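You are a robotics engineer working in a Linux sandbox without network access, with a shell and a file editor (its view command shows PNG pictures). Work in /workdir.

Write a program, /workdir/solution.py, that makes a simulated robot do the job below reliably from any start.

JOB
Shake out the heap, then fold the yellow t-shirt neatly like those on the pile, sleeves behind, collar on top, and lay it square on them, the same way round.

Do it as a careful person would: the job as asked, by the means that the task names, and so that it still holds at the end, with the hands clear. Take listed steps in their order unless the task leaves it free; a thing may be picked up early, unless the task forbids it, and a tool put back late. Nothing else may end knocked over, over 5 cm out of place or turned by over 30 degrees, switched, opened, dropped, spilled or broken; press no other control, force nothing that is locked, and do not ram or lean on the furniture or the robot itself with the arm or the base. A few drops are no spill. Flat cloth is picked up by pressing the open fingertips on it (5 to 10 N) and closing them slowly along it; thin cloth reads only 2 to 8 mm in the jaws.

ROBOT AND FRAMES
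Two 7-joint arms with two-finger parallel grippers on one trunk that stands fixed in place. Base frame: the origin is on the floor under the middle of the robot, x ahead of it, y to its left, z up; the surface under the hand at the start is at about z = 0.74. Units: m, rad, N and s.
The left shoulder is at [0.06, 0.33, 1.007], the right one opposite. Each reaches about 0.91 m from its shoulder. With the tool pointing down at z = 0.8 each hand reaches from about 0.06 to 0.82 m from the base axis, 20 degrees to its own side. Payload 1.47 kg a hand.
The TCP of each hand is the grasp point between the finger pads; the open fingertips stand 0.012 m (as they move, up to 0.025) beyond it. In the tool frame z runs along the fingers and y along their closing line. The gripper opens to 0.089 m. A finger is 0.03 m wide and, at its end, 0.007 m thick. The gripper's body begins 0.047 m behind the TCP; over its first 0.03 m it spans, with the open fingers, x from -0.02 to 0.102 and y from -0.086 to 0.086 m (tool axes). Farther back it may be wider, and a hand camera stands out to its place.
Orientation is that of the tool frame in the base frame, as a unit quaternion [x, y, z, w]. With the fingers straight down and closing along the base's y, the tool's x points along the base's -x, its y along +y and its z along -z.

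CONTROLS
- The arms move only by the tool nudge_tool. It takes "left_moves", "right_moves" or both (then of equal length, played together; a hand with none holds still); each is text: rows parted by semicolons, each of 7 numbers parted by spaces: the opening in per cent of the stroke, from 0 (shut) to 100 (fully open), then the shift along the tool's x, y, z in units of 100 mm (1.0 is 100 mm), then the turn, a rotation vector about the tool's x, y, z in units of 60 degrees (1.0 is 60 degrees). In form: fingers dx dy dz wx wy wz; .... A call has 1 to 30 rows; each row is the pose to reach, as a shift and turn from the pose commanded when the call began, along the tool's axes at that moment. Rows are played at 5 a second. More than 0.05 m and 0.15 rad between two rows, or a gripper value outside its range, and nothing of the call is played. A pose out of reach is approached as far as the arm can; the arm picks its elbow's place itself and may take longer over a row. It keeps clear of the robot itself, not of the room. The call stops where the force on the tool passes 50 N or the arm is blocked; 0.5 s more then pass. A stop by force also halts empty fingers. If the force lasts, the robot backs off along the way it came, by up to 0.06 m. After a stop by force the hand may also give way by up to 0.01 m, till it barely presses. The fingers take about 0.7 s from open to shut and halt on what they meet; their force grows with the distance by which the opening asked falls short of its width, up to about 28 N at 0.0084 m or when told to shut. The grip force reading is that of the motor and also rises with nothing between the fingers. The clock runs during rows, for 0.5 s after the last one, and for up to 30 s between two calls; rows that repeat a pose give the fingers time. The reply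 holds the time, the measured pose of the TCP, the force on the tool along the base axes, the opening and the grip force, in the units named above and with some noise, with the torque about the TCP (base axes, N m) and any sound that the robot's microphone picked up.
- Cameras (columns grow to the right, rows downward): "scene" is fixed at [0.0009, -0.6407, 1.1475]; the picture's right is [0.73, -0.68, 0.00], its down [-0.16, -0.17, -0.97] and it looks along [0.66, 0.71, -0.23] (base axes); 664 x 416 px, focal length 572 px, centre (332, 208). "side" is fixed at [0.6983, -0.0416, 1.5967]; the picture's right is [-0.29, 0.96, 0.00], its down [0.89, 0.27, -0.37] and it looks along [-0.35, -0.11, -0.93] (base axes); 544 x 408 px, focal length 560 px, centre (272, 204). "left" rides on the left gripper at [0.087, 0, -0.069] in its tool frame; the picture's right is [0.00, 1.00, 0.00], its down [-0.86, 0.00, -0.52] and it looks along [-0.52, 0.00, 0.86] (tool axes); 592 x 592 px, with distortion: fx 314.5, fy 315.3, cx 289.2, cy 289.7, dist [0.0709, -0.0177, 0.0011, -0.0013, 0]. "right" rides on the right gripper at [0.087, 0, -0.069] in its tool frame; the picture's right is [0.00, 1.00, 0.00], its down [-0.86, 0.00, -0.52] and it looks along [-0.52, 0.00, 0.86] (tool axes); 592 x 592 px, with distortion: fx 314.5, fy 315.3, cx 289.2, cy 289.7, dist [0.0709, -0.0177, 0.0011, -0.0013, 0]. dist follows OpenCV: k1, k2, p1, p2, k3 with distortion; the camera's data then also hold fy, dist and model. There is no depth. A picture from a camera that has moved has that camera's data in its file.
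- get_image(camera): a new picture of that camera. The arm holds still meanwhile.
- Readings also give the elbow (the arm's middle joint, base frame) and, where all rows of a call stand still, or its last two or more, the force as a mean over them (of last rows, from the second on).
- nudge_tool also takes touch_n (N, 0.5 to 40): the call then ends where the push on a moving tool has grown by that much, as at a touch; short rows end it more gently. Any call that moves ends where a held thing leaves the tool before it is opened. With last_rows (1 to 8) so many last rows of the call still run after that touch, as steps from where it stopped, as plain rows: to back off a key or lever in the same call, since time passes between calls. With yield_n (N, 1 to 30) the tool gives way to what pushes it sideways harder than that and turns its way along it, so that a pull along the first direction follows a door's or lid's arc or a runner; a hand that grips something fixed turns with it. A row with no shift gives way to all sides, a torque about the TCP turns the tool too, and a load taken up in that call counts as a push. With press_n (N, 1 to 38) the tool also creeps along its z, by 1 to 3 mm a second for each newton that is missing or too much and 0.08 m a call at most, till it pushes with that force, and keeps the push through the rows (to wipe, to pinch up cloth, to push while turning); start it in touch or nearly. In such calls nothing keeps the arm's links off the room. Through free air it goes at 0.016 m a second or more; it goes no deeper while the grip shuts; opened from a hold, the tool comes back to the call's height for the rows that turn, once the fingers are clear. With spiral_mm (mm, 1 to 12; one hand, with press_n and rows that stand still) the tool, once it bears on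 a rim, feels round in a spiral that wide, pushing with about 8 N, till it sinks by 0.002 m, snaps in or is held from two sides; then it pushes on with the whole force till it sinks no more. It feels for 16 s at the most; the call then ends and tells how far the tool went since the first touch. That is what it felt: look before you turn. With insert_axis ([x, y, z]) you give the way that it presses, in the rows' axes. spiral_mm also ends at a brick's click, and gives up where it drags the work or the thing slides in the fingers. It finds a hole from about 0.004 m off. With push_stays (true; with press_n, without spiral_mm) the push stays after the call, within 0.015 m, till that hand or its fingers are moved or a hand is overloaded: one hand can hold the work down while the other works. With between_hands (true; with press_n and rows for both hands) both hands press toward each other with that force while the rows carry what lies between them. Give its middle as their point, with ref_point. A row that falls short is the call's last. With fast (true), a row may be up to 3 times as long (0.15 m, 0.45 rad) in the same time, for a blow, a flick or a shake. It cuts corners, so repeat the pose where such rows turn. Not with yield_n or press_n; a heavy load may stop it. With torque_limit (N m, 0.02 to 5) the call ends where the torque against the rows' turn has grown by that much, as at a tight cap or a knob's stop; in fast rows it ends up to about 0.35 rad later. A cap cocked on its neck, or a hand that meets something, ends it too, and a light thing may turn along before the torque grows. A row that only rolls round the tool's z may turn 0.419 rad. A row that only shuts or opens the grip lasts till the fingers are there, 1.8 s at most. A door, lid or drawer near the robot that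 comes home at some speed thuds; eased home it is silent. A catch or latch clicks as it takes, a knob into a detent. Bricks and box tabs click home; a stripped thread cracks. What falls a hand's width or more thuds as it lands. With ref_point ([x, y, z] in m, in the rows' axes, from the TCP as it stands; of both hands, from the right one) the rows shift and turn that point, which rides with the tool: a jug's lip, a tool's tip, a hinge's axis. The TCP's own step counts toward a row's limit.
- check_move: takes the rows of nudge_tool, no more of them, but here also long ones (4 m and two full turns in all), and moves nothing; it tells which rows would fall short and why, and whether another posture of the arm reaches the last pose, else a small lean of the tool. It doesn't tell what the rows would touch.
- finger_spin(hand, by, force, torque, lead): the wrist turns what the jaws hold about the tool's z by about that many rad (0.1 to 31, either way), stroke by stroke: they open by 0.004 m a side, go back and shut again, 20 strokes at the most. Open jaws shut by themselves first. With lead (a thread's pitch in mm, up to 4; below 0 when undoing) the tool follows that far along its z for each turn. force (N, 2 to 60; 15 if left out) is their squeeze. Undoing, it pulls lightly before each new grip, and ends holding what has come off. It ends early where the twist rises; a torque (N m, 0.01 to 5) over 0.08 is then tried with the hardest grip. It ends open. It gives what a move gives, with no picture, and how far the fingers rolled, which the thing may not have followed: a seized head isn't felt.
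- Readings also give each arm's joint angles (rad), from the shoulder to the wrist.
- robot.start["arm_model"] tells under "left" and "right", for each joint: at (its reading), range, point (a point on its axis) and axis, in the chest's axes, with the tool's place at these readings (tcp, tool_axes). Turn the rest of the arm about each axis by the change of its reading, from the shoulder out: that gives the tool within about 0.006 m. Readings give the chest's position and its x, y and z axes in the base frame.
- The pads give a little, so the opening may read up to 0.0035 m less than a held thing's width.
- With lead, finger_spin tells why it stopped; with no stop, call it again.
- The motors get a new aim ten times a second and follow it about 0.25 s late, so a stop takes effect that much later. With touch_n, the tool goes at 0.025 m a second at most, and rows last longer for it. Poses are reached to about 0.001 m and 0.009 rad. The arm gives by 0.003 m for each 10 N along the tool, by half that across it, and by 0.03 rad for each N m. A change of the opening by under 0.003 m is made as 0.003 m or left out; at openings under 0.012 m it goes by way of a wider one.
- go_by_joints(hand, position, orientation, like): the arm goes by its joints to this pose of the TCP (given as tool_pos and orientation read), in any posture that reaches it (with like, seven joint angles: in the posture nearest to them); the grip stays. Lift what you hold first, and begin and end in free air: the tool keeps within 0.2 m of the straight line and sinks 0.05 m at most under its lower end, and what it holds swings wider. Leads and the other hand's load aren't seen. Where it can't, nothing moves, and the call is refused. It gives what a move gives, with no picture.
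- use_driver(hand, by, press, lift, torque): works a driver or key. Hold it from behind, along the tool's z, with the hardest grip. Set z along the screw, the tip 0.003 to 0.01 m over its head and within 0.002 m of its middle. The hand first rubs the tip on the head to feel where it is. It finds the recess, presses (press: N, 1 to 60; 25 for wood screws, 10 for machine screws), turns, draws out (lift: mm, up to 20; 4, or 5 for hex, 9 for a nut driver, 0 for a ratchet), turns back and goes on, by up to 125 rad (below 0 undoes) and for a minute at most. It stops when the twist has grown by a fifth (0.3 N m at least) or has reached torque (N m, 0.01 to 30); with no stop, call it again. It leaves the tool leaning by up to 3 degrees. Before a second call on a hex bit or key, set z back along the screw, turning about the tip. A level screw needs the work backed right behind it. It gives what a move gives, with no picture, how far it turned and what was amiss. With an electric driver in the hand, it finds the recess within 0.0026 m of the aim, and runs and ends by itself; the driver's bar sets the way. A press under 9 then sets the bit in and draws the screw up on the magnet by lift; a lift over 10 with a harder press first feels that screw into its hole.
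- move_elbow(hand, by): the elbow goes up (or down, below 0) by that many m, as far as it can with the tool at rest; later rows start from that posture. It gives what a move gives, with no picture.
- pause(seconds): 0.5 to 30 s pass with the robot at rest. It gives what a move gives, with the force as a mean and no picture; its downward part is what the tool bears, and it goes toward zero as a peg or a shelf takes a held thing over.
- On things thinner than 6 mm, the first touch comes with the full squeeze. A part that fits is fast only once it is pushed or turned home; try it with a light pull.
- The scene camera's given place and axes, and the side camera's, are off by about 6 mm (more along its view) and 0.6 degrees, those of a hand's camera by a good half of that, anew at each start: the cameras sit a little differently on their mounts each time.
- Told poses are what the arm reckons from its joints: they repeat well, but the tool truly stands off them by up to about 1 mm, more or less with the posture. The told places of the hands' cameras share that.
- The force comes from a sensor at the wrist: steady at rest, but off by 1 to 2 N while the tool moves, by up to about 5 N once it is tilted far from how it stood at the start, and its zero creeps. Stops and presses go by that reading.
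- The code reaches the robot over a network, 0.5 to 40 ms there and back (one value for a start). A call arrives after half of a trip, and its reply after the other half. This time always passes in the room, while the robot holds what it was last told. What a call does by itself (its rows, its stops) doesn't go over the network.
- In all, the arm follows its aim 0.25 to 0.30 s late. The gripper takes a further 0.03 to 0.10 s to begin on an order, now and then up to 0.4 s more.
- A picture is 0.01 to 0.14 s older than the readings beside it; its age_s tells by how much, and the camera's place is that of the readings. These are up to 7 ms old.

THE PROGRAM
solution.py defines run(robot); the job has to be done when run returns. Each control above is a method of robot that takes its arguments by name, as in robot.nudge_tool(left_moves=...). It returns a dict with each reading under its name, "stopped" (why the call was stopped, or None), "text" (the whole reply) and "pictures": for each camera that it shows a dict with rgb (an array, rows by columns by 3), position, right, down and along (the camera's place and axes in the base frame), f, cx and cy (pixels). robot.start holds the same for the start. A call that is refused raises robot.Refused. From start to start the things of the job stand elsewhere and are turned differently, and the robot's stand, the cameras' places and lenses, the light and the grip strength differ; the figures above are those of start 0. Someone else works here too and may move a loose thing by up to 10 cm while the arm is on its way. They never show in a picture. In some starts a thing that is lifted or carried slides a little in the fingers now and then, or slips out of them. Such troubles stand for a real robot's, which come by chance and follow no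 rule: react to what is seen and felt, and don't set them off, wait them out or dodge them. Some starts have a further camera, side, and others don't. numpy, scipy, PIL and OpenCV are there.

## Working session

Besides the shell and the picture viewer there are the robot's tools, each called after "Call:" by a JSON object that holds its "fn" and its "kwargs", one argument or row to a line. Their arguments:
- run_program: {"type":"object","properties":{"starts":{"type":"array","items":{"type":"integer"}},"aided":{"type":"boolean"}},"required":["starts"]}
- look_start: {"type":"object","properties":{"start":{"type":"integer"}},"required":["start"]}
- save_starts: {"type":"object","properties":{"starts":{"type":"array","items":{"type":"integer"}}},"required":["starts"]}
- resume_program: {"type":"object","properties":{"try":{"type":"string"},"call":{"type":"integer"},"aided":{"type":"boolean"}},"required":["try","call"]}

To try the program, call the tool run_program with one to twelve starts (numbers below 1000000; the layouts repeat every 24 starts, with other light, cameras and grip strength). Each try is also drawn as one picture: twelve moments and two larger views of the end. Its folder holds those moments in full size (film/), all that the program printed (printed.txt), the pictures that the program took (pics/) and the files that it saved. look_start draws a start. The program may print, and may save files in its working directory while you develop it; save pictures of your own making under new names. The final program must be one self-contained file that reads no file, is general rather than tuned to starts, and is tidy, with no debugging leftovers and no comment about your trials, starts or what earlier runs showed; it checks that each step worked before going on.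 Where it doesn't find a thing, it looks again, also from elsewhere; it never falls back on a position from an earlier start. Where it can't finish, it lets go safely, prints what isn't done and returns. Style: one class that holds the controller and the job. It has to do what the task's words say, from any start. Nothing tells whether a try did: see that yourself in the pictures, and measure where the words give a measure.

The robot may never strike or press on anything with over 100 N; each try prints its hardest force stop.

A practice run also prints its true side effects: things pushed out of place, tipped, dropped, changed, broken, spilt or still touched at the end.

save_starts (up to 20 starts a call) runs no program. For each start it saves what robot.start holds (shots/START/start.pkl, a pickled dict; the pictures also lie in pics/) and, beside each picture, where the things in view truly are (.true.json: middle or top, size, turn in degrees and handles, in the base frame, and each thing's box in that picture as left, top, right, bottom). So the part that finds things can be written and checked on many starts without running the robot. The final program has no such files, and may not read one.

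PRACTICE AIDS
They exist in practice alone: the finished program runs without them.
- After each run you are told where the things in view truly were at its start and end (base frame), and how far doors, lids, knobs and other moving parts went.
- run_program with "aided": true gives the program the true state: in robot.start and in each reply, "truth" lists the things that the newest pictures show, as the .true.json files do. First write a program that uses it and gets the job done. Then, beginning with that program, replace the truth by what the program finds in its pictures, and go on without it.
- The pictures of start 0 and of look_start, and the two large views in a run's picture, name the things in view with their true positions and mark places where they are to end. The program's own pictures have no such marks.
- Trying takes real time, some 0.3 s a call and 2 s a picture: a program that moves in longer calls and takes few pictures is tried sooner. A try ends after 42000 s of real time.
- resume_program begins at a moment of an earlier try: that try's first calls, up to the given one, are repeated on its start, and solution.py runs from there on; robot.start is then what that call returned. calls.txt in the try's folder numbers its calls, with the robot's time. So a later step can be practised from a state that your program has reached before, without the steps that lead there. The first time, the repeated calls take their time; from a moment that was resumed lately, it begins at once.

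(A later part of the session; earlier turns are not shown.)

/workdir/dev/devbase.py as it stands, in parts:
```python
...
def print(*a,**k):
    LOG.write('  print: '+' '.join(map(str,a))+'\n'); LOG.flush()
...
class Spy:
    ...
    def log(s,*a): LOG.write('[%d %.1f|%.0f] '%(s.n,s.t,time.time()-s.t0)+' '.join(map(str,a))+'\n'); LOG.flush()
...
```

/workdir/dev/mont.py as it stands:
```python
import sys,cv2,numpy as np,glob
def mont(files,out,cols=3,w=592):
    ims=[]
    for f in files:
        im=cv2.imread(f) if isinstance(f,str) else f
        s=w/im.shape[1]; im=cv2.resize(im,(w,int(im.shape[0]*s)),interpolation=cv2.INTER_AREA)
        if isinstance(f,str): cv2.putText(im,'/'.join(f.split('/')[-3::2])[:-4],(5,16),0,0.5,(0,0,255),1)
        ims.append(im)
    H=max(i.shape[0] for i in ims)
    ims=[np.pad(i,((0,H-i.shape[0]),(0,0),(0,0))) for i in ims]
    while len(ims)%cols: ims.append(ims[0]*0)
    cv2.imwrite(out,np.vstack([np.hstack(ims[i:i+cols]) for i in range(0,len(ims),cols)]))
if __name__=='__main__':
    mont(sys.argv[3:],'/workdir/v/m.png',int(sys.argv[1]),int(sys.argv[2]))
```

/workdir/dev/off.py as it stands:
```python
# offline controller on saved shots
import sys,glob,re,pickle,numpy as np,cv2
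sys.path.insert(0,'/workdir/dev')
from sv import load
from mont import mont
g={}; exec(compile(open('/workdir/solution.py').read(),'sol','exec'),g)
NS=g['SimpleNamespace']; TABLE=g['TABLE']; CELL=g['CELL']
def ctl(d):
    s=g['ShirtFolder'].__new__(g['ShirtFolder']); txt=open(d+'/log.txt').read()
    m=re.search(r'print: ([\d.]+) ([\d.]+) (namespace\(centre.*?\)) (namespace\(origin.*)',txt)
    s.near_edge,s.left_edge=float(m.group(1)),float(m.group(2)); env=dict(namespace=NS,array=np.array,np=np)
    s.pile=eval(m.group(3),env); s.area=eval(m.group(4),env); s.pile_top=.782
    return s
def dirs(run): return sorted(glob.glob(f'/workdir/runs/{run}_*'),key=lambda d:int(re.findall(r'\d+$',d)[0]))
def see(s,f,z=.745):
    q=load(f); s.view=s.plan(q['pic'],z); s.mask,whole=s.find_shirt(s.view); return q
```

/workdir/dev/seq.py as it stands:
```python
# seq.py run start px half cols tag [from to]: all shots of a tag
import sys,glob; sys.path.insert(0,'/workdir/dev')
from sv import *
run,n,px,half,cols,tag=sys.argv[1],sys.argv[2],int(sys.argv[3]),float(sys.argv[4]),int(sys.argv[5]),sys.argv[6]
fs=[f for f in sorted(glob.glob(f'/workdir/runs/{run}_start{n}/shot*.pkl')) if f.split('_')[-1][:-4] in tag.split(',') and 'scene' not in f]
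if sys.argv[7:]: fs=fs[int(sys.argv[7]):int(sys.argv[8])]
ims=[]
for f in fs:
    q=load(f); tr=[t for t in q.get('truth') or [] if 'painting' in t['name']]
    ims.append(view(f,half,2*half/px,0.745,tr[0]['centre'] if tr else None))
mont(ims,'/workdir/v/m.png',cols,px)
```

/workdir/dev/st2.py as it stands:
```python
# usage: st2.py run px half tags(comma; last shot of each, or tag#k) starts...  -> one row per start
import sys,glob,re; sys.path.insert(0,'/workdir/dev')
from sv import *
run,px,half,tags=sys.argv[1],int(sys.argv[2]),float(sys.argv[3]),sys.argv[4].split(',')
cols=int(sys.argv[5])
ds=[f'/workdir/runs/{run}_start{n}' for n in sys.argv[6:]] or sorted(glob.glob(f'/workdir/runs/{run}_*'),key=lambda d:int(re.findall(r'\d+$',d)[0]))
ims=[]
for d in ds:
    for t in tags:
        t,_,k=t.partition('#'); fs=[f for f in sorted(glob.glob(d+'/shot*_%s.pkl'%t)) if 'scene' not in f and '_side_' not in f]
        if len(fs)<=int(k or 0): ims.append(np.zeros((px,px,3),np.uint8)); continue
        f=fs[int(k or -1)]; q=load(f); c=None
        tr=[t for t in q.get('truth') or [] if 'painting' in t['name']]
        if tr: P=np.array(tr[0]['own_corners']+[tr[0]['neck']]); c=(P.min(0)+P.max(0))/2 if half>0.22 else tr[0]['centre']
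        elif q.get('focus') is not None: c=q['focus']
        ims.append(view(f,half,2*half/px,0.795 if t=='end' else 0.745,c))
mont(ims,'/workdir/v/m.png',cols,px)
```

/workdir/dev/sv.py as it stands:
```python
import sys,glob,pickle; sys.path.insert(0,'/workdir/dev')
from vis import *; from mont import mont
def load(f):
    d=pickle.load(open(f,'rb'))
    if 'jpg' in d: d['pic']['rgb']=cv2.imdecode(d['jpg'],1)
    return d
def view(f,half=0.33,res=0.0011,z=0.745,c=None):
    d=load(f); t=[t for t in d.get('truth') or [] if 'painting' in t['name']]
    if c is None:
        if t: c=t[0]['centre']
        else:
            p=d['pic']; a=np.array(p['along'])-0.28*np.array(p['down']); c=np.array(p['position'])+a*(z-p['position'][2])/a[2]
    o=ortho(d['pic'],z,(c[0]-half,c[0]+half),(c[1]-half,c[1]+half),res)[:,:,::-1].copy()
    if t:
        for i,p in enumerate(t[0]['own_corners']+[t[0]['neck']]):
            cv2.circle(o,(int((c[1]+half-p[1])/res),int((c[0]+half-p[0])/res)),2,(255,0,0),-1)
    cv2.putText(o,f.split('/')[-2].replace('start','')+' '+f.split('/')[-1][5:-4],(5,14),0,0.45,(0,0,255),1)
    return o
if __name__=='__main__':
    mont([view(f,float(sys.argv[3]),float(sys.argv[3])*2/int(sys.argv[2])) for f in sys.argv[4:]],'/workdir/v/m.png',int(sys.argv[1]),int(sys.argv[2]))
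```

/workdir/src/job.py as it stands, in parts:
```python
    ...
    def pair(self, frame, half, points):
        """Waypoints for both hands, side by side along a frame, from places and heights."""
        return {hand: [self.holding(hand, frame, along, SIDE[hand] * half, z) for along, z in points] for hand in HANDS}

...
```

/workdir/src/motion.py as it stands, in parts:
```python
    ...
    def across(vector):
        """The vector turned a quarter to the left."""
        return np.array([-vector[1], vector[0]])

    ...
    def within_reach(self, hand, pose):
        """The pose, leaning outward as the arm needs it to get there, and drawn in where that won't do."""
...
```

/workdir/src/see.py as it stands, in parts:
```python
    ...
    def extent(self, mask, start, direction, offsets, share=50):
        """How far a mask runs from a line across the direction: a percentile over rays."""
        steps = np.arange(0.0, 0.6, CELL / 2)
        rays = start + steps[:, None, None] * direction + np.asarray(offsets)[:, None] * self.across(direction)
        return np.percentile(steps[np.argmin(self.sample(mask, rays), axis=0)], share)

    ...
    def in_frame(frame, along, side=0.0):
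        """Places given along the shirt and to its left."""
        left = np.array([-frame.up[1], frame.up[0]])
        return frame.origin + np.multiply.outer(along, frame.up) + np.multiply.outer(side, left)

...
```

```bash
cd /workdir && python3 - <<'F'
import glob,re
for d in sorted(glob.glob('runs/02[12]_start*')):
    L=open(d+'/log.txt').read().split('\n'); out=[]
    N=[l for l in L if '. nudge' in l]
    for i,l in enumerate(N):
        if 'press_n\': 7' in l and not re.search(r'nudge 4 ',l):
            a=re.findall(r'([LR])\[.*?g0\.0(\d+)/(\d+)',l); b=re.findall(r'([LR])\[.*?g0\.0(\d+)/(\d+)',N[i+1])
            out.append(' '.join('%s%d/%s>%s'%(h,int(g),f,''.join(str(int(y[1])) for y in b if y[0]==h)) for h,g,f in a))
    print(d[-3:],' | '.join(out[:10]))
F
grep -c ">>" runs/022_*/log.txt; grep -h ">>" runs/022_start1{46,47,48,50,51,54,59,60,63,66}/log.txt | grep -v "changed by as much" | cut -c1-170; python3 dev/seq.py 022 156 240 0.3 8 lay,side,half,turned,end,moved
```

```text
120 L48/28>48 R70/13>67 | L29/28>29 R48/4>45 | R48/3>32 | L26/28>26 | R38/4>26 | L45/4>26 | L51/6>48 R19/28>19 | L70/25>67 R70/12>67
121 L60/11>53 R60/9>44 | L32/5>32 R44/6>41 | L32/4>32 | L36/5>36 | L27/7>27 | L32/5>32 | L36/8>32 R41/26>41 | L68/14>68 R77/13>68
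122 L43/25>43 R68/12>65 | L32/6>32 R36/25>36 | R40/7>40 | L36/8>36 | L36/25>36 | L40/5>40 | L40/24>288 R4/0>284 | L43/25>284 R11/1>288 | L29/6>281 R7/0>288 | L68/14>68 R36/25>36
123 L37/25>37 R59/8>47 | L43/4>40 R28/25>28 | L43/4>19 | L47/3>25 | L19/25>19 | L53/6>43 | L53/5>285 R0/20>279 | L59/9>288 R0/21>279 | L25/25>285 R0/20>279 | L68/8>285 R0/21>279
125 L45/28>45 R48/28>48 | L29/28>29 R56/6>48 | L48/3>51 | L32/4>32 | L48/3>19 | L61/9>45 | L51/4>51 R48/4>19 | L64/12>61 R72/14>67
128 L44/22>44 R28/5>28 | L36/8>36 R40/9>36 | L32/4>32 | L36/4>32 | L32/2>32 | L28/4>28 | L28/5>28 R24/3>24 | L72/19>64 R68/13>68
130 L61/12>53 R34/28>34 | L27/28>27 R34/5>30 | L42/3>42 | L34/5>30 | L49/5>23 | L23/28>23 | L19/27>19 R30/5>34 | L72/24>68 R65/12>61
132 L40/5>40 R76/11>68 | L24/28>24 R44/8>40 | L40/7>40 R44/7>40 | R36/4>36 | L32/5>32 | R24/28>24 | L36/3>24 | L28/5>280 R0/23>280 | L44/6>280 R0/22>280 | L0/22>280 R0/23>280
133 L38/28>38 R66/15>63 | L35/9>35 R35/28>35 | R28/7>28 | L32/6>32 | R24/6>24 | L38/6>38 | L32/6>35 R35/6>35 | L63/18>63 R77/14>73
134 L43/22>43 R53/22>47 | L31/22>31 R37/6>31 | L40/5>43 | L31/6>31 | L31/4>28 | L37/22>37 | L25/5>25 R25/5>28 | L81/12>71 R77/11>71
139 L53/27>53 R49/28>49 | L42/9>34 R49/8>42 | L30/4>30 | L30/5>30 | L34/10>34 | L42/9>34 | L42/10>289 R0/1>281 | L34/28>285 R11/0>281 | L23/4>285 R19/2>285 | L46/28>285 R0/0>281
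140 L48/28>48 R40/28>40 | L36/5>36 R36/28>36 | L32/4>36 | L32/7>28 | L28/8>28 | L24/6>24 | L48/7>44 R28/7>32 | L72/12>68 R40/5>40
146 L43/23>43 R65/9>48 | L31/6>31 R41/23>36 | L41/7>36 R43/8>43 | R31/4>31 | L41/3>43 | L43/7>43 | L43/22>43 | L43/23>41 R43/5>19 | L77/13>72 R79/12>77
147 L52/8>52 R69/12>69 | L41/5>32 R41/4>41 | L36/6>36 | L36/5>36 | L41/7>41 | L36/6>32 | L36/6>36 R36/28>41 | L80/28>76 R71/13>69
148 L48/28>48 R45/28>45 | L36/7>31 R39/10>36 | L36/7>31 R39/9>39 | L31/4>31 | L31/4>31 | L53/9>39 | L28/8>28 | L36/28>31 R31/7>28 | L76/14>73 R67/15>59
150 L65/6>43 R59/5>37 | L40/2>37 R37/20>37 | L31/3>37 | L37/4>40 | L40/5>31 | L31/4>31 | L43/20>40 R40/6>40 | L87/11>77 R81/12>71
151 L48/7>45 R67/12>64 | L32/6>32 R38/7>32 | L38/6>38 | L29/6>29 | L45/6>38 | L35/8>32 | L45/9>45 R45/5>45 | L77/15>67 R70/12>67
152 L45/25>39 R24/3>12 | L48/25>45 R75/13>69 | L39/25> R0/19>279 | L51/25> R0/20>279 | L45/24> R0/20>279 | L147/1>39 R159/0>0 | L45/25> R0/20>279 | L63/8>48 R60/12>60 | L291/1>39 R291/0>39 | L63/8>63 R72/11>72
154 L43/28>39 R47/27>47 | L35/9>31 R35/28>35 | L39/10>35 R39/27>39 | L27/7>27 | L27/6>27 | L31/8>27 | L43/7>39 | L35/28>39 R39/6>39 | L82/15>66 R66/16>62
156 L48/21>44 R60/8>48 | L39/3>28 R39/3>39 | R44/3>44 | L21/21>21 | R32/2>32 | L23/21>23 | L44/5>39 R44/2>28 | L76/11>64 R71/9>64 | R80/20>71 | L48/21>48 R113/21>108
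159 L51/27>51 R45/28>45 | L35/6>32 R35/7>29 | R29/5>29 | L35/4>35 | R29/4>29 | L32/5>32 | L38/10>38 R38/28>38 | L80/15>77 R67/13>64
160 L44/20>40 R73/8>68 | L35/6>35 R35/5>35 | L35/2>24 | L33/5>33 | L33/5>33 | L40/20>35 | L40/20>40 R48/5>24 | L79/12>73 R77/19>73
163 L39/22>36 R63/9>60 | L36/6>36 R33/6>33 | L39/7>39 R39/6>39 | L33/5>33 | L36/4>33 | L36/7>33 | L27/3>27 | L39/5>39 R36/5>36 | L75/13>63 R72/10>63
166 L44/28>40 R48/28>44 | L48/6>40 R36/28>36 | R32/6>32 | L36/3>36 | R40/5>44 | L36/7>36 | L36/4>24 R20/28>20 | L88/28>88 R80/17>76
runs/022_start146/log.txt:1
runs/022_start147/log.txt:1
runs/022_start148/log.txt:1
runs/022_start150/log.txt:1
runs/022_start151/log.txt:1
runs/022_start152/log.txt:238
runs/022_start154/log.txt:1
runs/022_start156/log.txt:7
runs/022_start159/log.txt:1
runs/022_start160/log.txt:1
runs/022_start163/log.txt:1
runs/022_start166/log.txt:1
```

View /workdir/v/m.png

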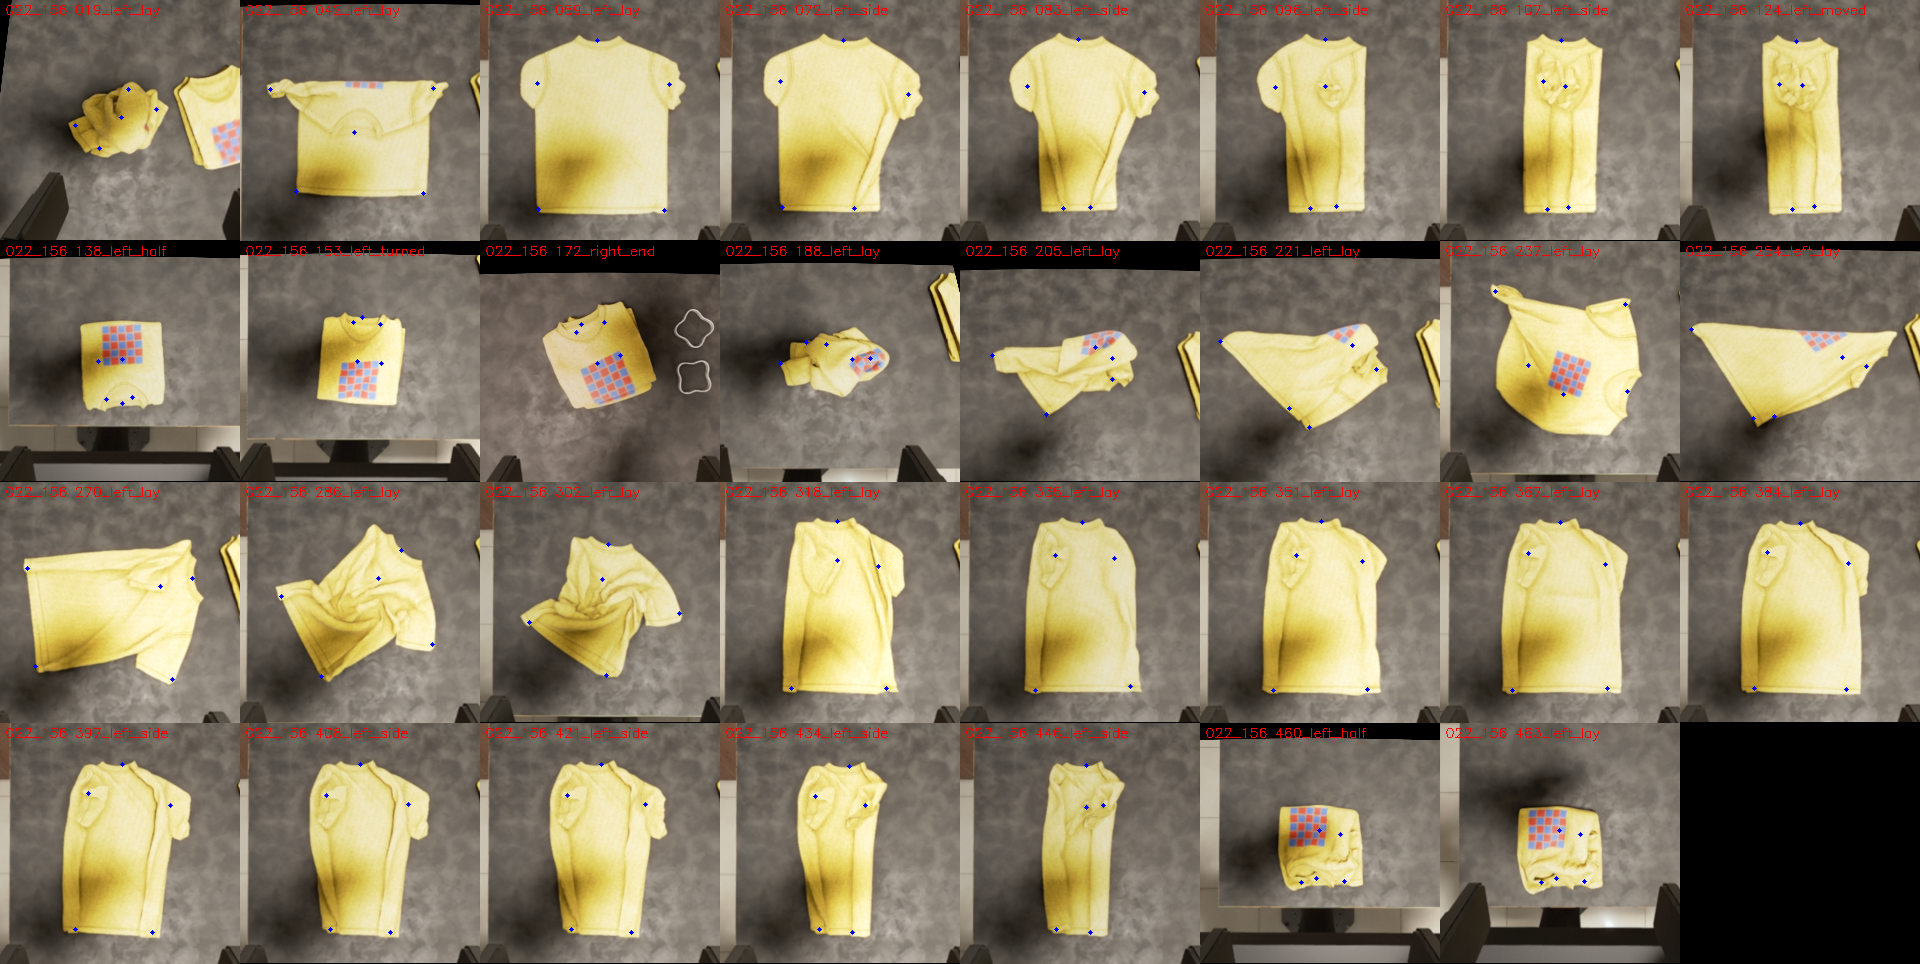

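```bash
cd /workdir && python3 dev/st2.py 022 250 0.24 'side,moved,half,turned' 8 146 147 148 150 151 154 159 160 163 166; cat > dev/p2.py <<'F'
from off import *
run=sys.argv[1]
for d in dirs(run):
    s=ctl(d); fs=sorted(glob.glob(d+'/shot*left_side.pkl')); txt=open(d+'/log.txt').read()
    m=re.search(r'print: place (namespace\(.*?length=.*?\)\)) namespace',txt)
    if not m: continue
    st=eval(m.group(1),dict(namespace=NS,array=np.array,np=np)); n=int(re.findall(r'\[(\d+) .*pic left side',txt[:m.start()])[-1])
    see(s,glob.glob(d+'/shot_%03d_left*'%n)[0])
    print(d[-3:],'pile %.3f'%s.pile.width,' '.join('%3d/%3d'%tuple(1000*s.extent(s.mask,s.in_frame(st,a),k*s.across(st.up),[0.]) for k in(1,-1)) for a in (.01,.06,.11,.16,.21,.26,.31,.36,.395)))
F
cd dev; python3 p2.py 022
```

```text
146 pile 0.180  55/ 82  88/ 90  92/ 90  95/ 89  94/ 89  94/ 88  93/ 89  92/ 92  92/ 94
147 pile 0.176  87/ 86  92/ 91  95/ 90  96/ 89  95/ 90  94/ 89  93/ 89  90/ 90  88/ 93
148 pile 0.176  82/ 85  85/ 95  90/100  89/103  89/102  88/ 99  91/100  92/103  92/105
150 pile 0.178  82/ 87  85/ 90  88/ 89  91/ 87  89/ 88  88/ 87  87/ 88  84/ 89  83/ 88
151 pile 0.181  84/ 87  91/ 92  96/ 89  95/ 88  94/ 87  94/ 88  91/ 88  90/ 87  89/ 88
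154 pile 0.184  84/ 90  90/ 96  92/ 96  92/ 95  92/ 93  92/ 93  89/ 93  87/ 95  86/ 92
156 pile 0.180  86/ 95  90/ 94  91/ 94  93/ 94  95/ 95  94/ 97  94/ 97  91/100  93/100
159 pile 0.182  90/ 87  94/ 95  97/ 97  95/ 92  97/ 92  96/ 94  94/ 93  94/ 93  90/ 91
160 pile 0.184  93/ 86  98/ 92  98/ 90  96/ 87  94/ 85  93/ 85  89/ 83  83/ 84  91/ 93
163 pile 0.180  88/ 81  99/ 94  99/ 98  96/ 97  95/ 95  95/ 92  94/ 91  90/ 91  89/ 90
166 pile 0.181  82/ 84  89/ 86  88/ 99  90/104  87/104  84/ 99  86/ 92  85/ 86  83/ 78
```

View /workdir/v/m.png

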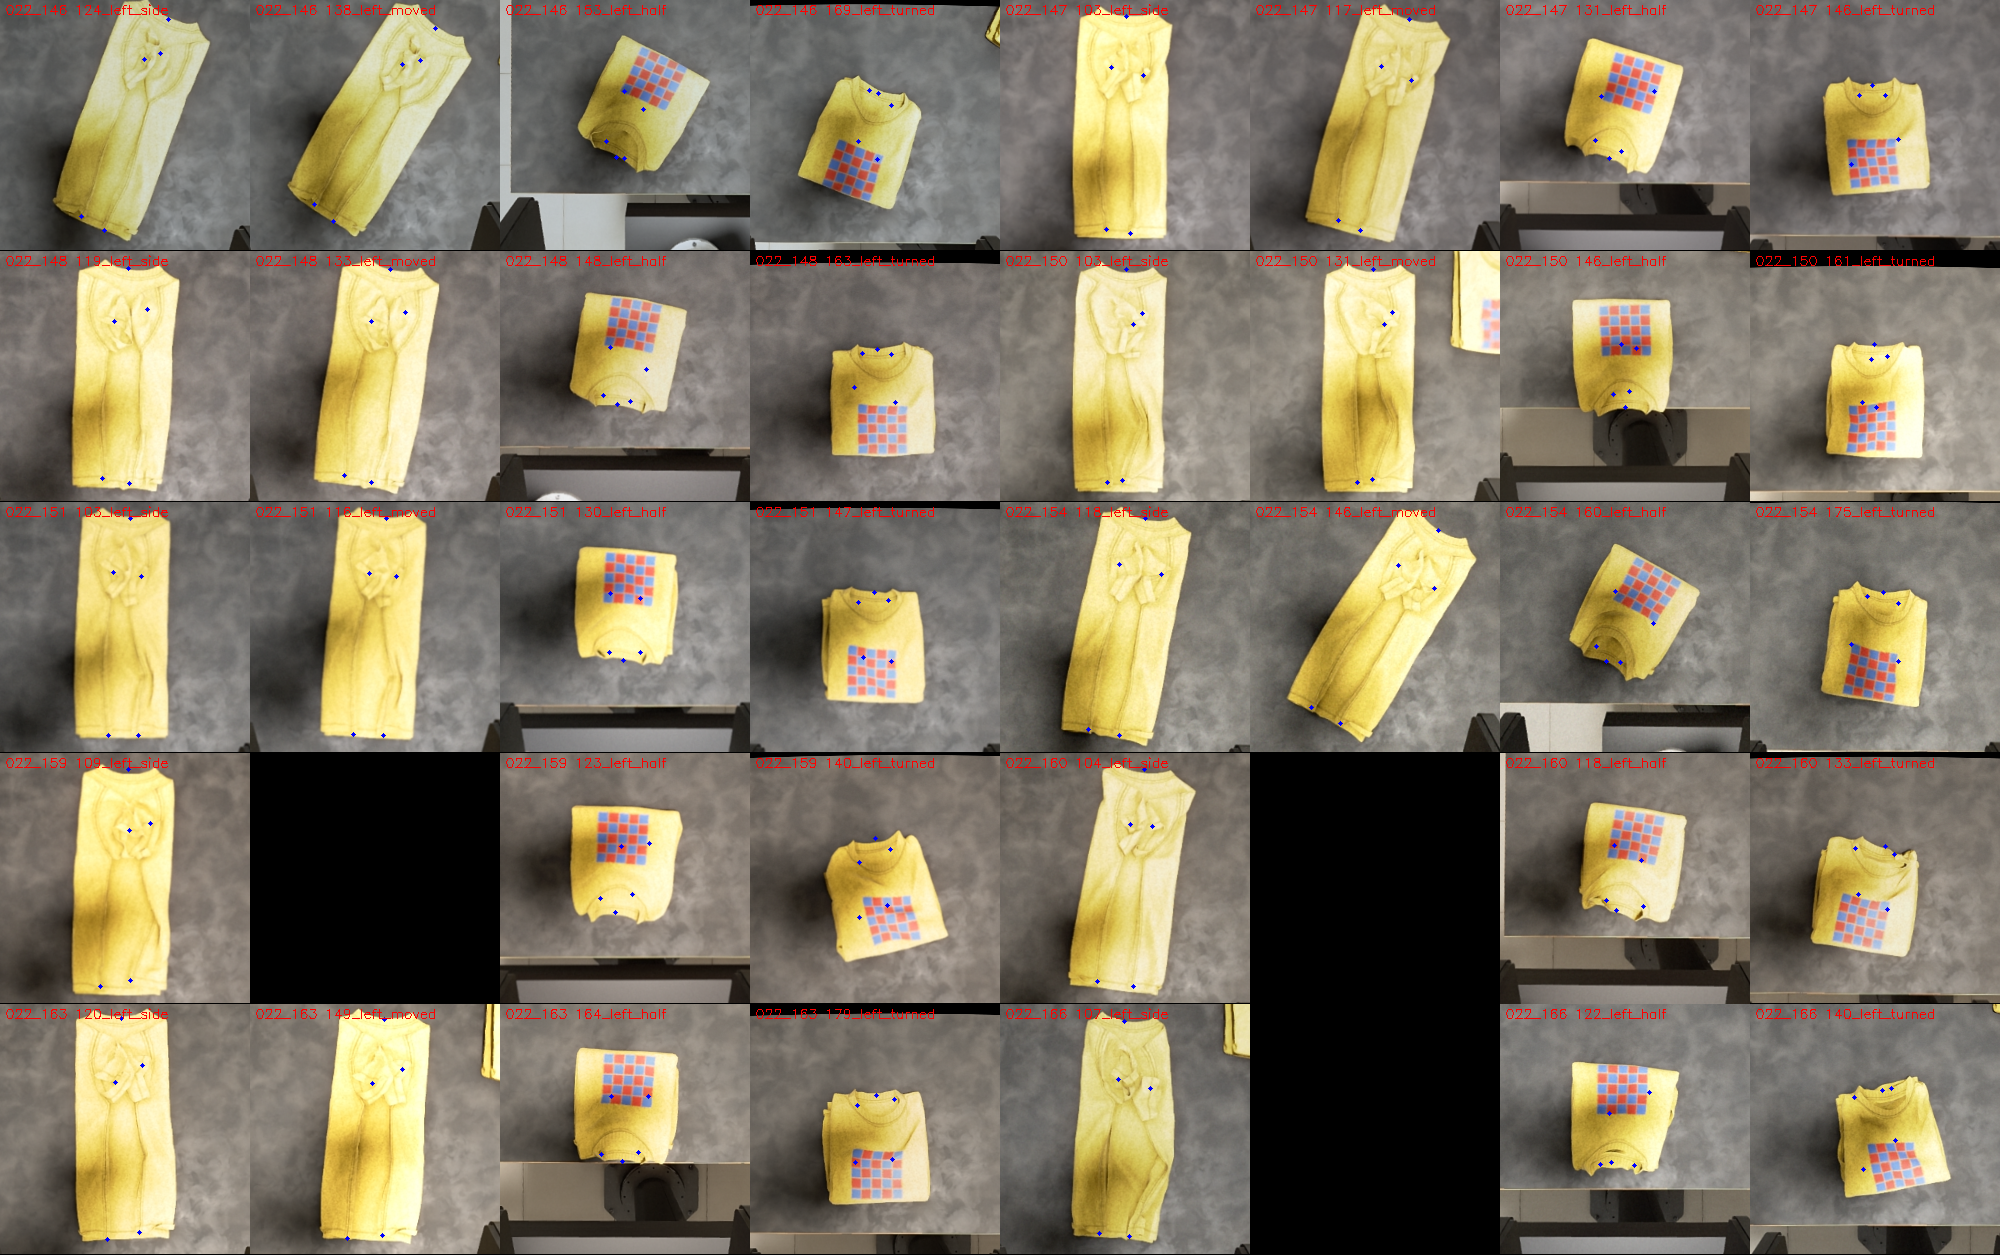

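```bash
cd /workdir && grep -n "print: sides" runs/022_start156/log.txt | cut -c1-300; awk '/print: sides/{f=1} f&&n++<17' runs/022_start156/log.txt | grep -v go_by | cut -c1-250; grep "pic right pile" runs/022_start156/log.txt | tail -1 | cut -c150-; head -8 runs/022_start156/log.txt | grep print | cut -c1-400; python3 - <<'F'
import sys; sys.path.insert(0,'/workdir/dev')
from off import *
for n in (156,166,163,150,159):
    d='/workdir/runs/022_start%d'%n; s=ctl(d); s.aim={h:np.zeros(7) for h in('left','right')}; s.facing=dict(left=0.,right=0.); s.splay=dict(left=.38,right=.38)
    L=.217; drop=.7*L; goal=NS(origin=s.pile.centre-L/2*s.pile.up,up=s.pile.up)
    for h,w in s.pair(goal,.068,[(drop,.803)]).items():
        p=s.within_reach(h,w[0]); print(n,h,w[0].round(3),p.round(3),'dist %.2f'%np.linalg.norm(p[:2]-g['SHOULDER'][h][:2]))
F
```

```text
167:  print: sides (namespace(origin=array([ 0.34619194, -0.03655516]), up=array([ 0.99401601, -0.10923447]), half=np.float64(0.10250000000000001), length=np.float64(0.221)), np.float64(0.1547), 0)
  print: sides (namespace(origin=array([ 0.34619194, -0.03655516]), up=array([ 0.99401601, -0.10923447]), half=np.float64(0.10250000000000001), length=np.float64(0.221)), np.float64(0.1547), 0)
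[160 290.9|5547]   . nudge 1 {'fast': True} L[0.512 0.053 0.893] F[-0.6, 0.5, 0.1] g0.0508/0 q(0.1 0.2 0.3 2.1 0.4 0.8 0.1) R[0.489 -0.161 0.893] F[-0.3, 0.0, 0.5] g0.0508/0 q(-0.2 0.0 0.4 2.3 0.5 0.8 -0.0)
[161 292.0|5549]   . nudge 3  L[0.512 0.052 0.785] F[-0.8, 0.4, 0.4] g0.0508/0 q(0.1 0.4 0.3 2.1 0.5 0.5 -0.1) R[0.488 -0.161 0.784] F[0.0, 0.2, 0.4] g0.0508/0 q(-0.2 0.3 0.4 2.4 0.6 0.4 -0.2)
[162 293.4|5567]   . nudge 4 {'press_n': 7} L[0.511 0.048 0.775] F[-0.9, 0.6, 0.4] g0.0508/0 q(0.1 0.5 0.3 2.1 0.5 0.5 -0.1) R[0.489 -0.157 0.774] F[-0.1, -0.1, 0.6] g0.0508/0 q(-0.1 0.3 0.4 2.4 0.6 0.4 -0.2)
[163 294.7|5592]   . nudge 4 {'press_n': 7} L[0.512 0.049 0.771] F[-2.4, 3.4, 6.1] g0.0515/1 q(0.2 0.5 0.3 2.1 0.4 0.5 -0.1) R[0.489 -0.156 0.772] F[-1.7, -2.9, 6.7] g0.0515/1 q(-0.1 0.3 0.4 2.4 0.6 0.4 -0.1)
[164 297.5|5669]   . nudge 11 {'press_n': 7} L[0.509 0.023 0.769] F[-0.8, 2.5, 5.1] g0.0076/11 q(0.2 0.5 0.3 2.1 0.4 0.5 -0.0) R[0.493 -0.132 0.771] F[-0.1, -2.0, 7.2] g0.0071/9 q(-0.1 0.3 0.4 2.3 0.6 0.4 -0.1)
[165 300.0|5743]   . nudge 10  L[0.431 0.038 0.987] F[-0.7, 0.3, -0.3] g0.0064/8 q(0.2 -0.1 0.3 2.2 0.5 1.0 0.2) R[0.414 -0.128 0.987] F[-0.1, -0.1, 0.2] g0.0064/8 q(-0.1 -0.4 0.4 2.4 0.6 1.0 0.1)
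[166 303.4|5840]   . nudge 14  L[0.563 -0.371 0.974] F[-1.6, 1.2, -0.1] g0.0064/8 q(0.9 1.1 0.2 0.8 0.1 0.5 1.1) R[0.617 -0.538 0.974] F[-0.1, 0.5, 0.4] g0.0064/8 q(-0.5 0.7 0.0 1.0 0.3 1.7 -0.8)
[167 306.3|5934]   . nudge 11  L[0.636 -0.326 0.816] F[-1.0, 0.1, -0.1] g0.0064/7 q(0.7 1.4 0.4 0.8 0.0 0.0 0.8) R[0.704 -0.511 0.820] F[-0.4, 1.3, 1.0] g0.0069/8 q(-0.4 1.1 0.0 0.8 0.3 1.4 -0.7)
[168 308.1|5978]   . nudge 5  L[0.627 -0.297 0.866] F[-1.5, 1.8, 0.2] g0.0352/0 q(0.6 1.1 0.4 1.2 0.1 -0.1 0.8) R[0.710 -0.539 0.871] F[0.5, -0.1, 0.7] g0.0357/0 q(-0.4 1.0 0.0 0.8 0.3 1.4 -0.8)
[171 315.5|5994]   . nudge 3 {'fast': True} L[0.360 0.502 1.104] F[0.0, 0.2, 0.3] g0.0888/0 q(-0.5 -0.4 -0.0 2.1 -0.0 1.5 -0.1) R[0.573 -0.445 1.131] F[0.0, 0.0, 0.5] g0.0888/0 q(-0.3 -0.0 0.0 1.7 0.1 1.3 -0.3)
[172 315.5|5995]   pic right end [0.706 -0.381 0.792 0.731 -0.451 0.792 0.650 -0.491 0.802 0.628 -0.434 0.798] [0.727 -0.393 0.783] 0.27 0.826 [0.524 -0.380 0.589 -0.558 0.762 -0.481 0.681 -0.307] [0.642 -0.446 0.771 -73.000] [0.651 -0.435 0.750 -76.
  print: square False
8 -0.130 0.555 -0.137 0.555 0.037 0.365 0.055] [0.642 -0.446 0.771 -73.000] [0.651 -0.435 0.750 -76.000]
  print: 0.264 0.232 namespace(centre=array([ 0.64787439, -0.44895563]), up=array([0.95936986, 0.2821515 ]), width=np.float64(0.1804), length=np.float64(0.22060000000000002), mark=array([ 0.59060001, -0.46580008])) namespace(origin=array([ 0.334, -0.048]), up=array([ 1.00000000e+00, -1.11022302e-16]))
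156 left [ 0.67  -0.371  0.803  0.286  0.107 -0.365  0.   ] [ 0.646 -0.343  0.803  0.286  0.527 -0.847  0.   ] dist 0.89
156 right [ 0.709 -0.502  0.803  0.286 -0.107  0.365  0.   ] [ 0.709 -0.502  0.803  0.286 -0.025  0.343  0.   ] dist 0.67
166 left [ 0.811 -0.152  0.803 -0.029 -0.011 -0.38   0.   ] [ 0.81  -0.151  0.803 -0.029  0.684 -0.825  0.   ] dist 0.89
166 right [ 0.807 -0.288  0.803 -0.029  0.011  0.38   0.   ] [ 0.807 -0.288  0.803 -0.029  0.156  0.388  0.   ] dist 0.75
163 left [ 0.78  -0.123  0.803 -0.086 -0.033 -0.379  0.   ] [ 0.78  -0.123  0.803 -0.086  0.361 -0.626  0.   ] dist 0.85
163 right [ 0.769 -0.258  0.803 -0.086  0.033  0.379  0.   ] [ 0.769 -0.258  0.803 -0.086  0.033  0.379  0.   ] dist 0.71
150 left [ 0.752 -0.112  0.803 -0.043 -0.016 -0.38   0.   ] [ 0.752 -0.112  0.803 -0.043  0.228 -0.536  0.   ] dist 0.82
150 right [ 0.746 -0.248  0.803 -0.043  0.016  0.38   0.   ] [ 0.746 -0.248  0.803 -0.043  0.016  0.38   0.   ] dist 0.69
159 left [ 0.694 -0.247  0.803  0.029  0.011 -0.38   0.   ] [ 0.694 -0.247  0.803  0.029  0.307 -0.649  0.   ] dist 0.86
159 right [ 0.698 -0.383  0.803  0.029 -0.011  0.38   0.   ] [ 0.698 -0.383  0.803  0.029 -0.011  0.38   0.   ] dist 0.64
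```

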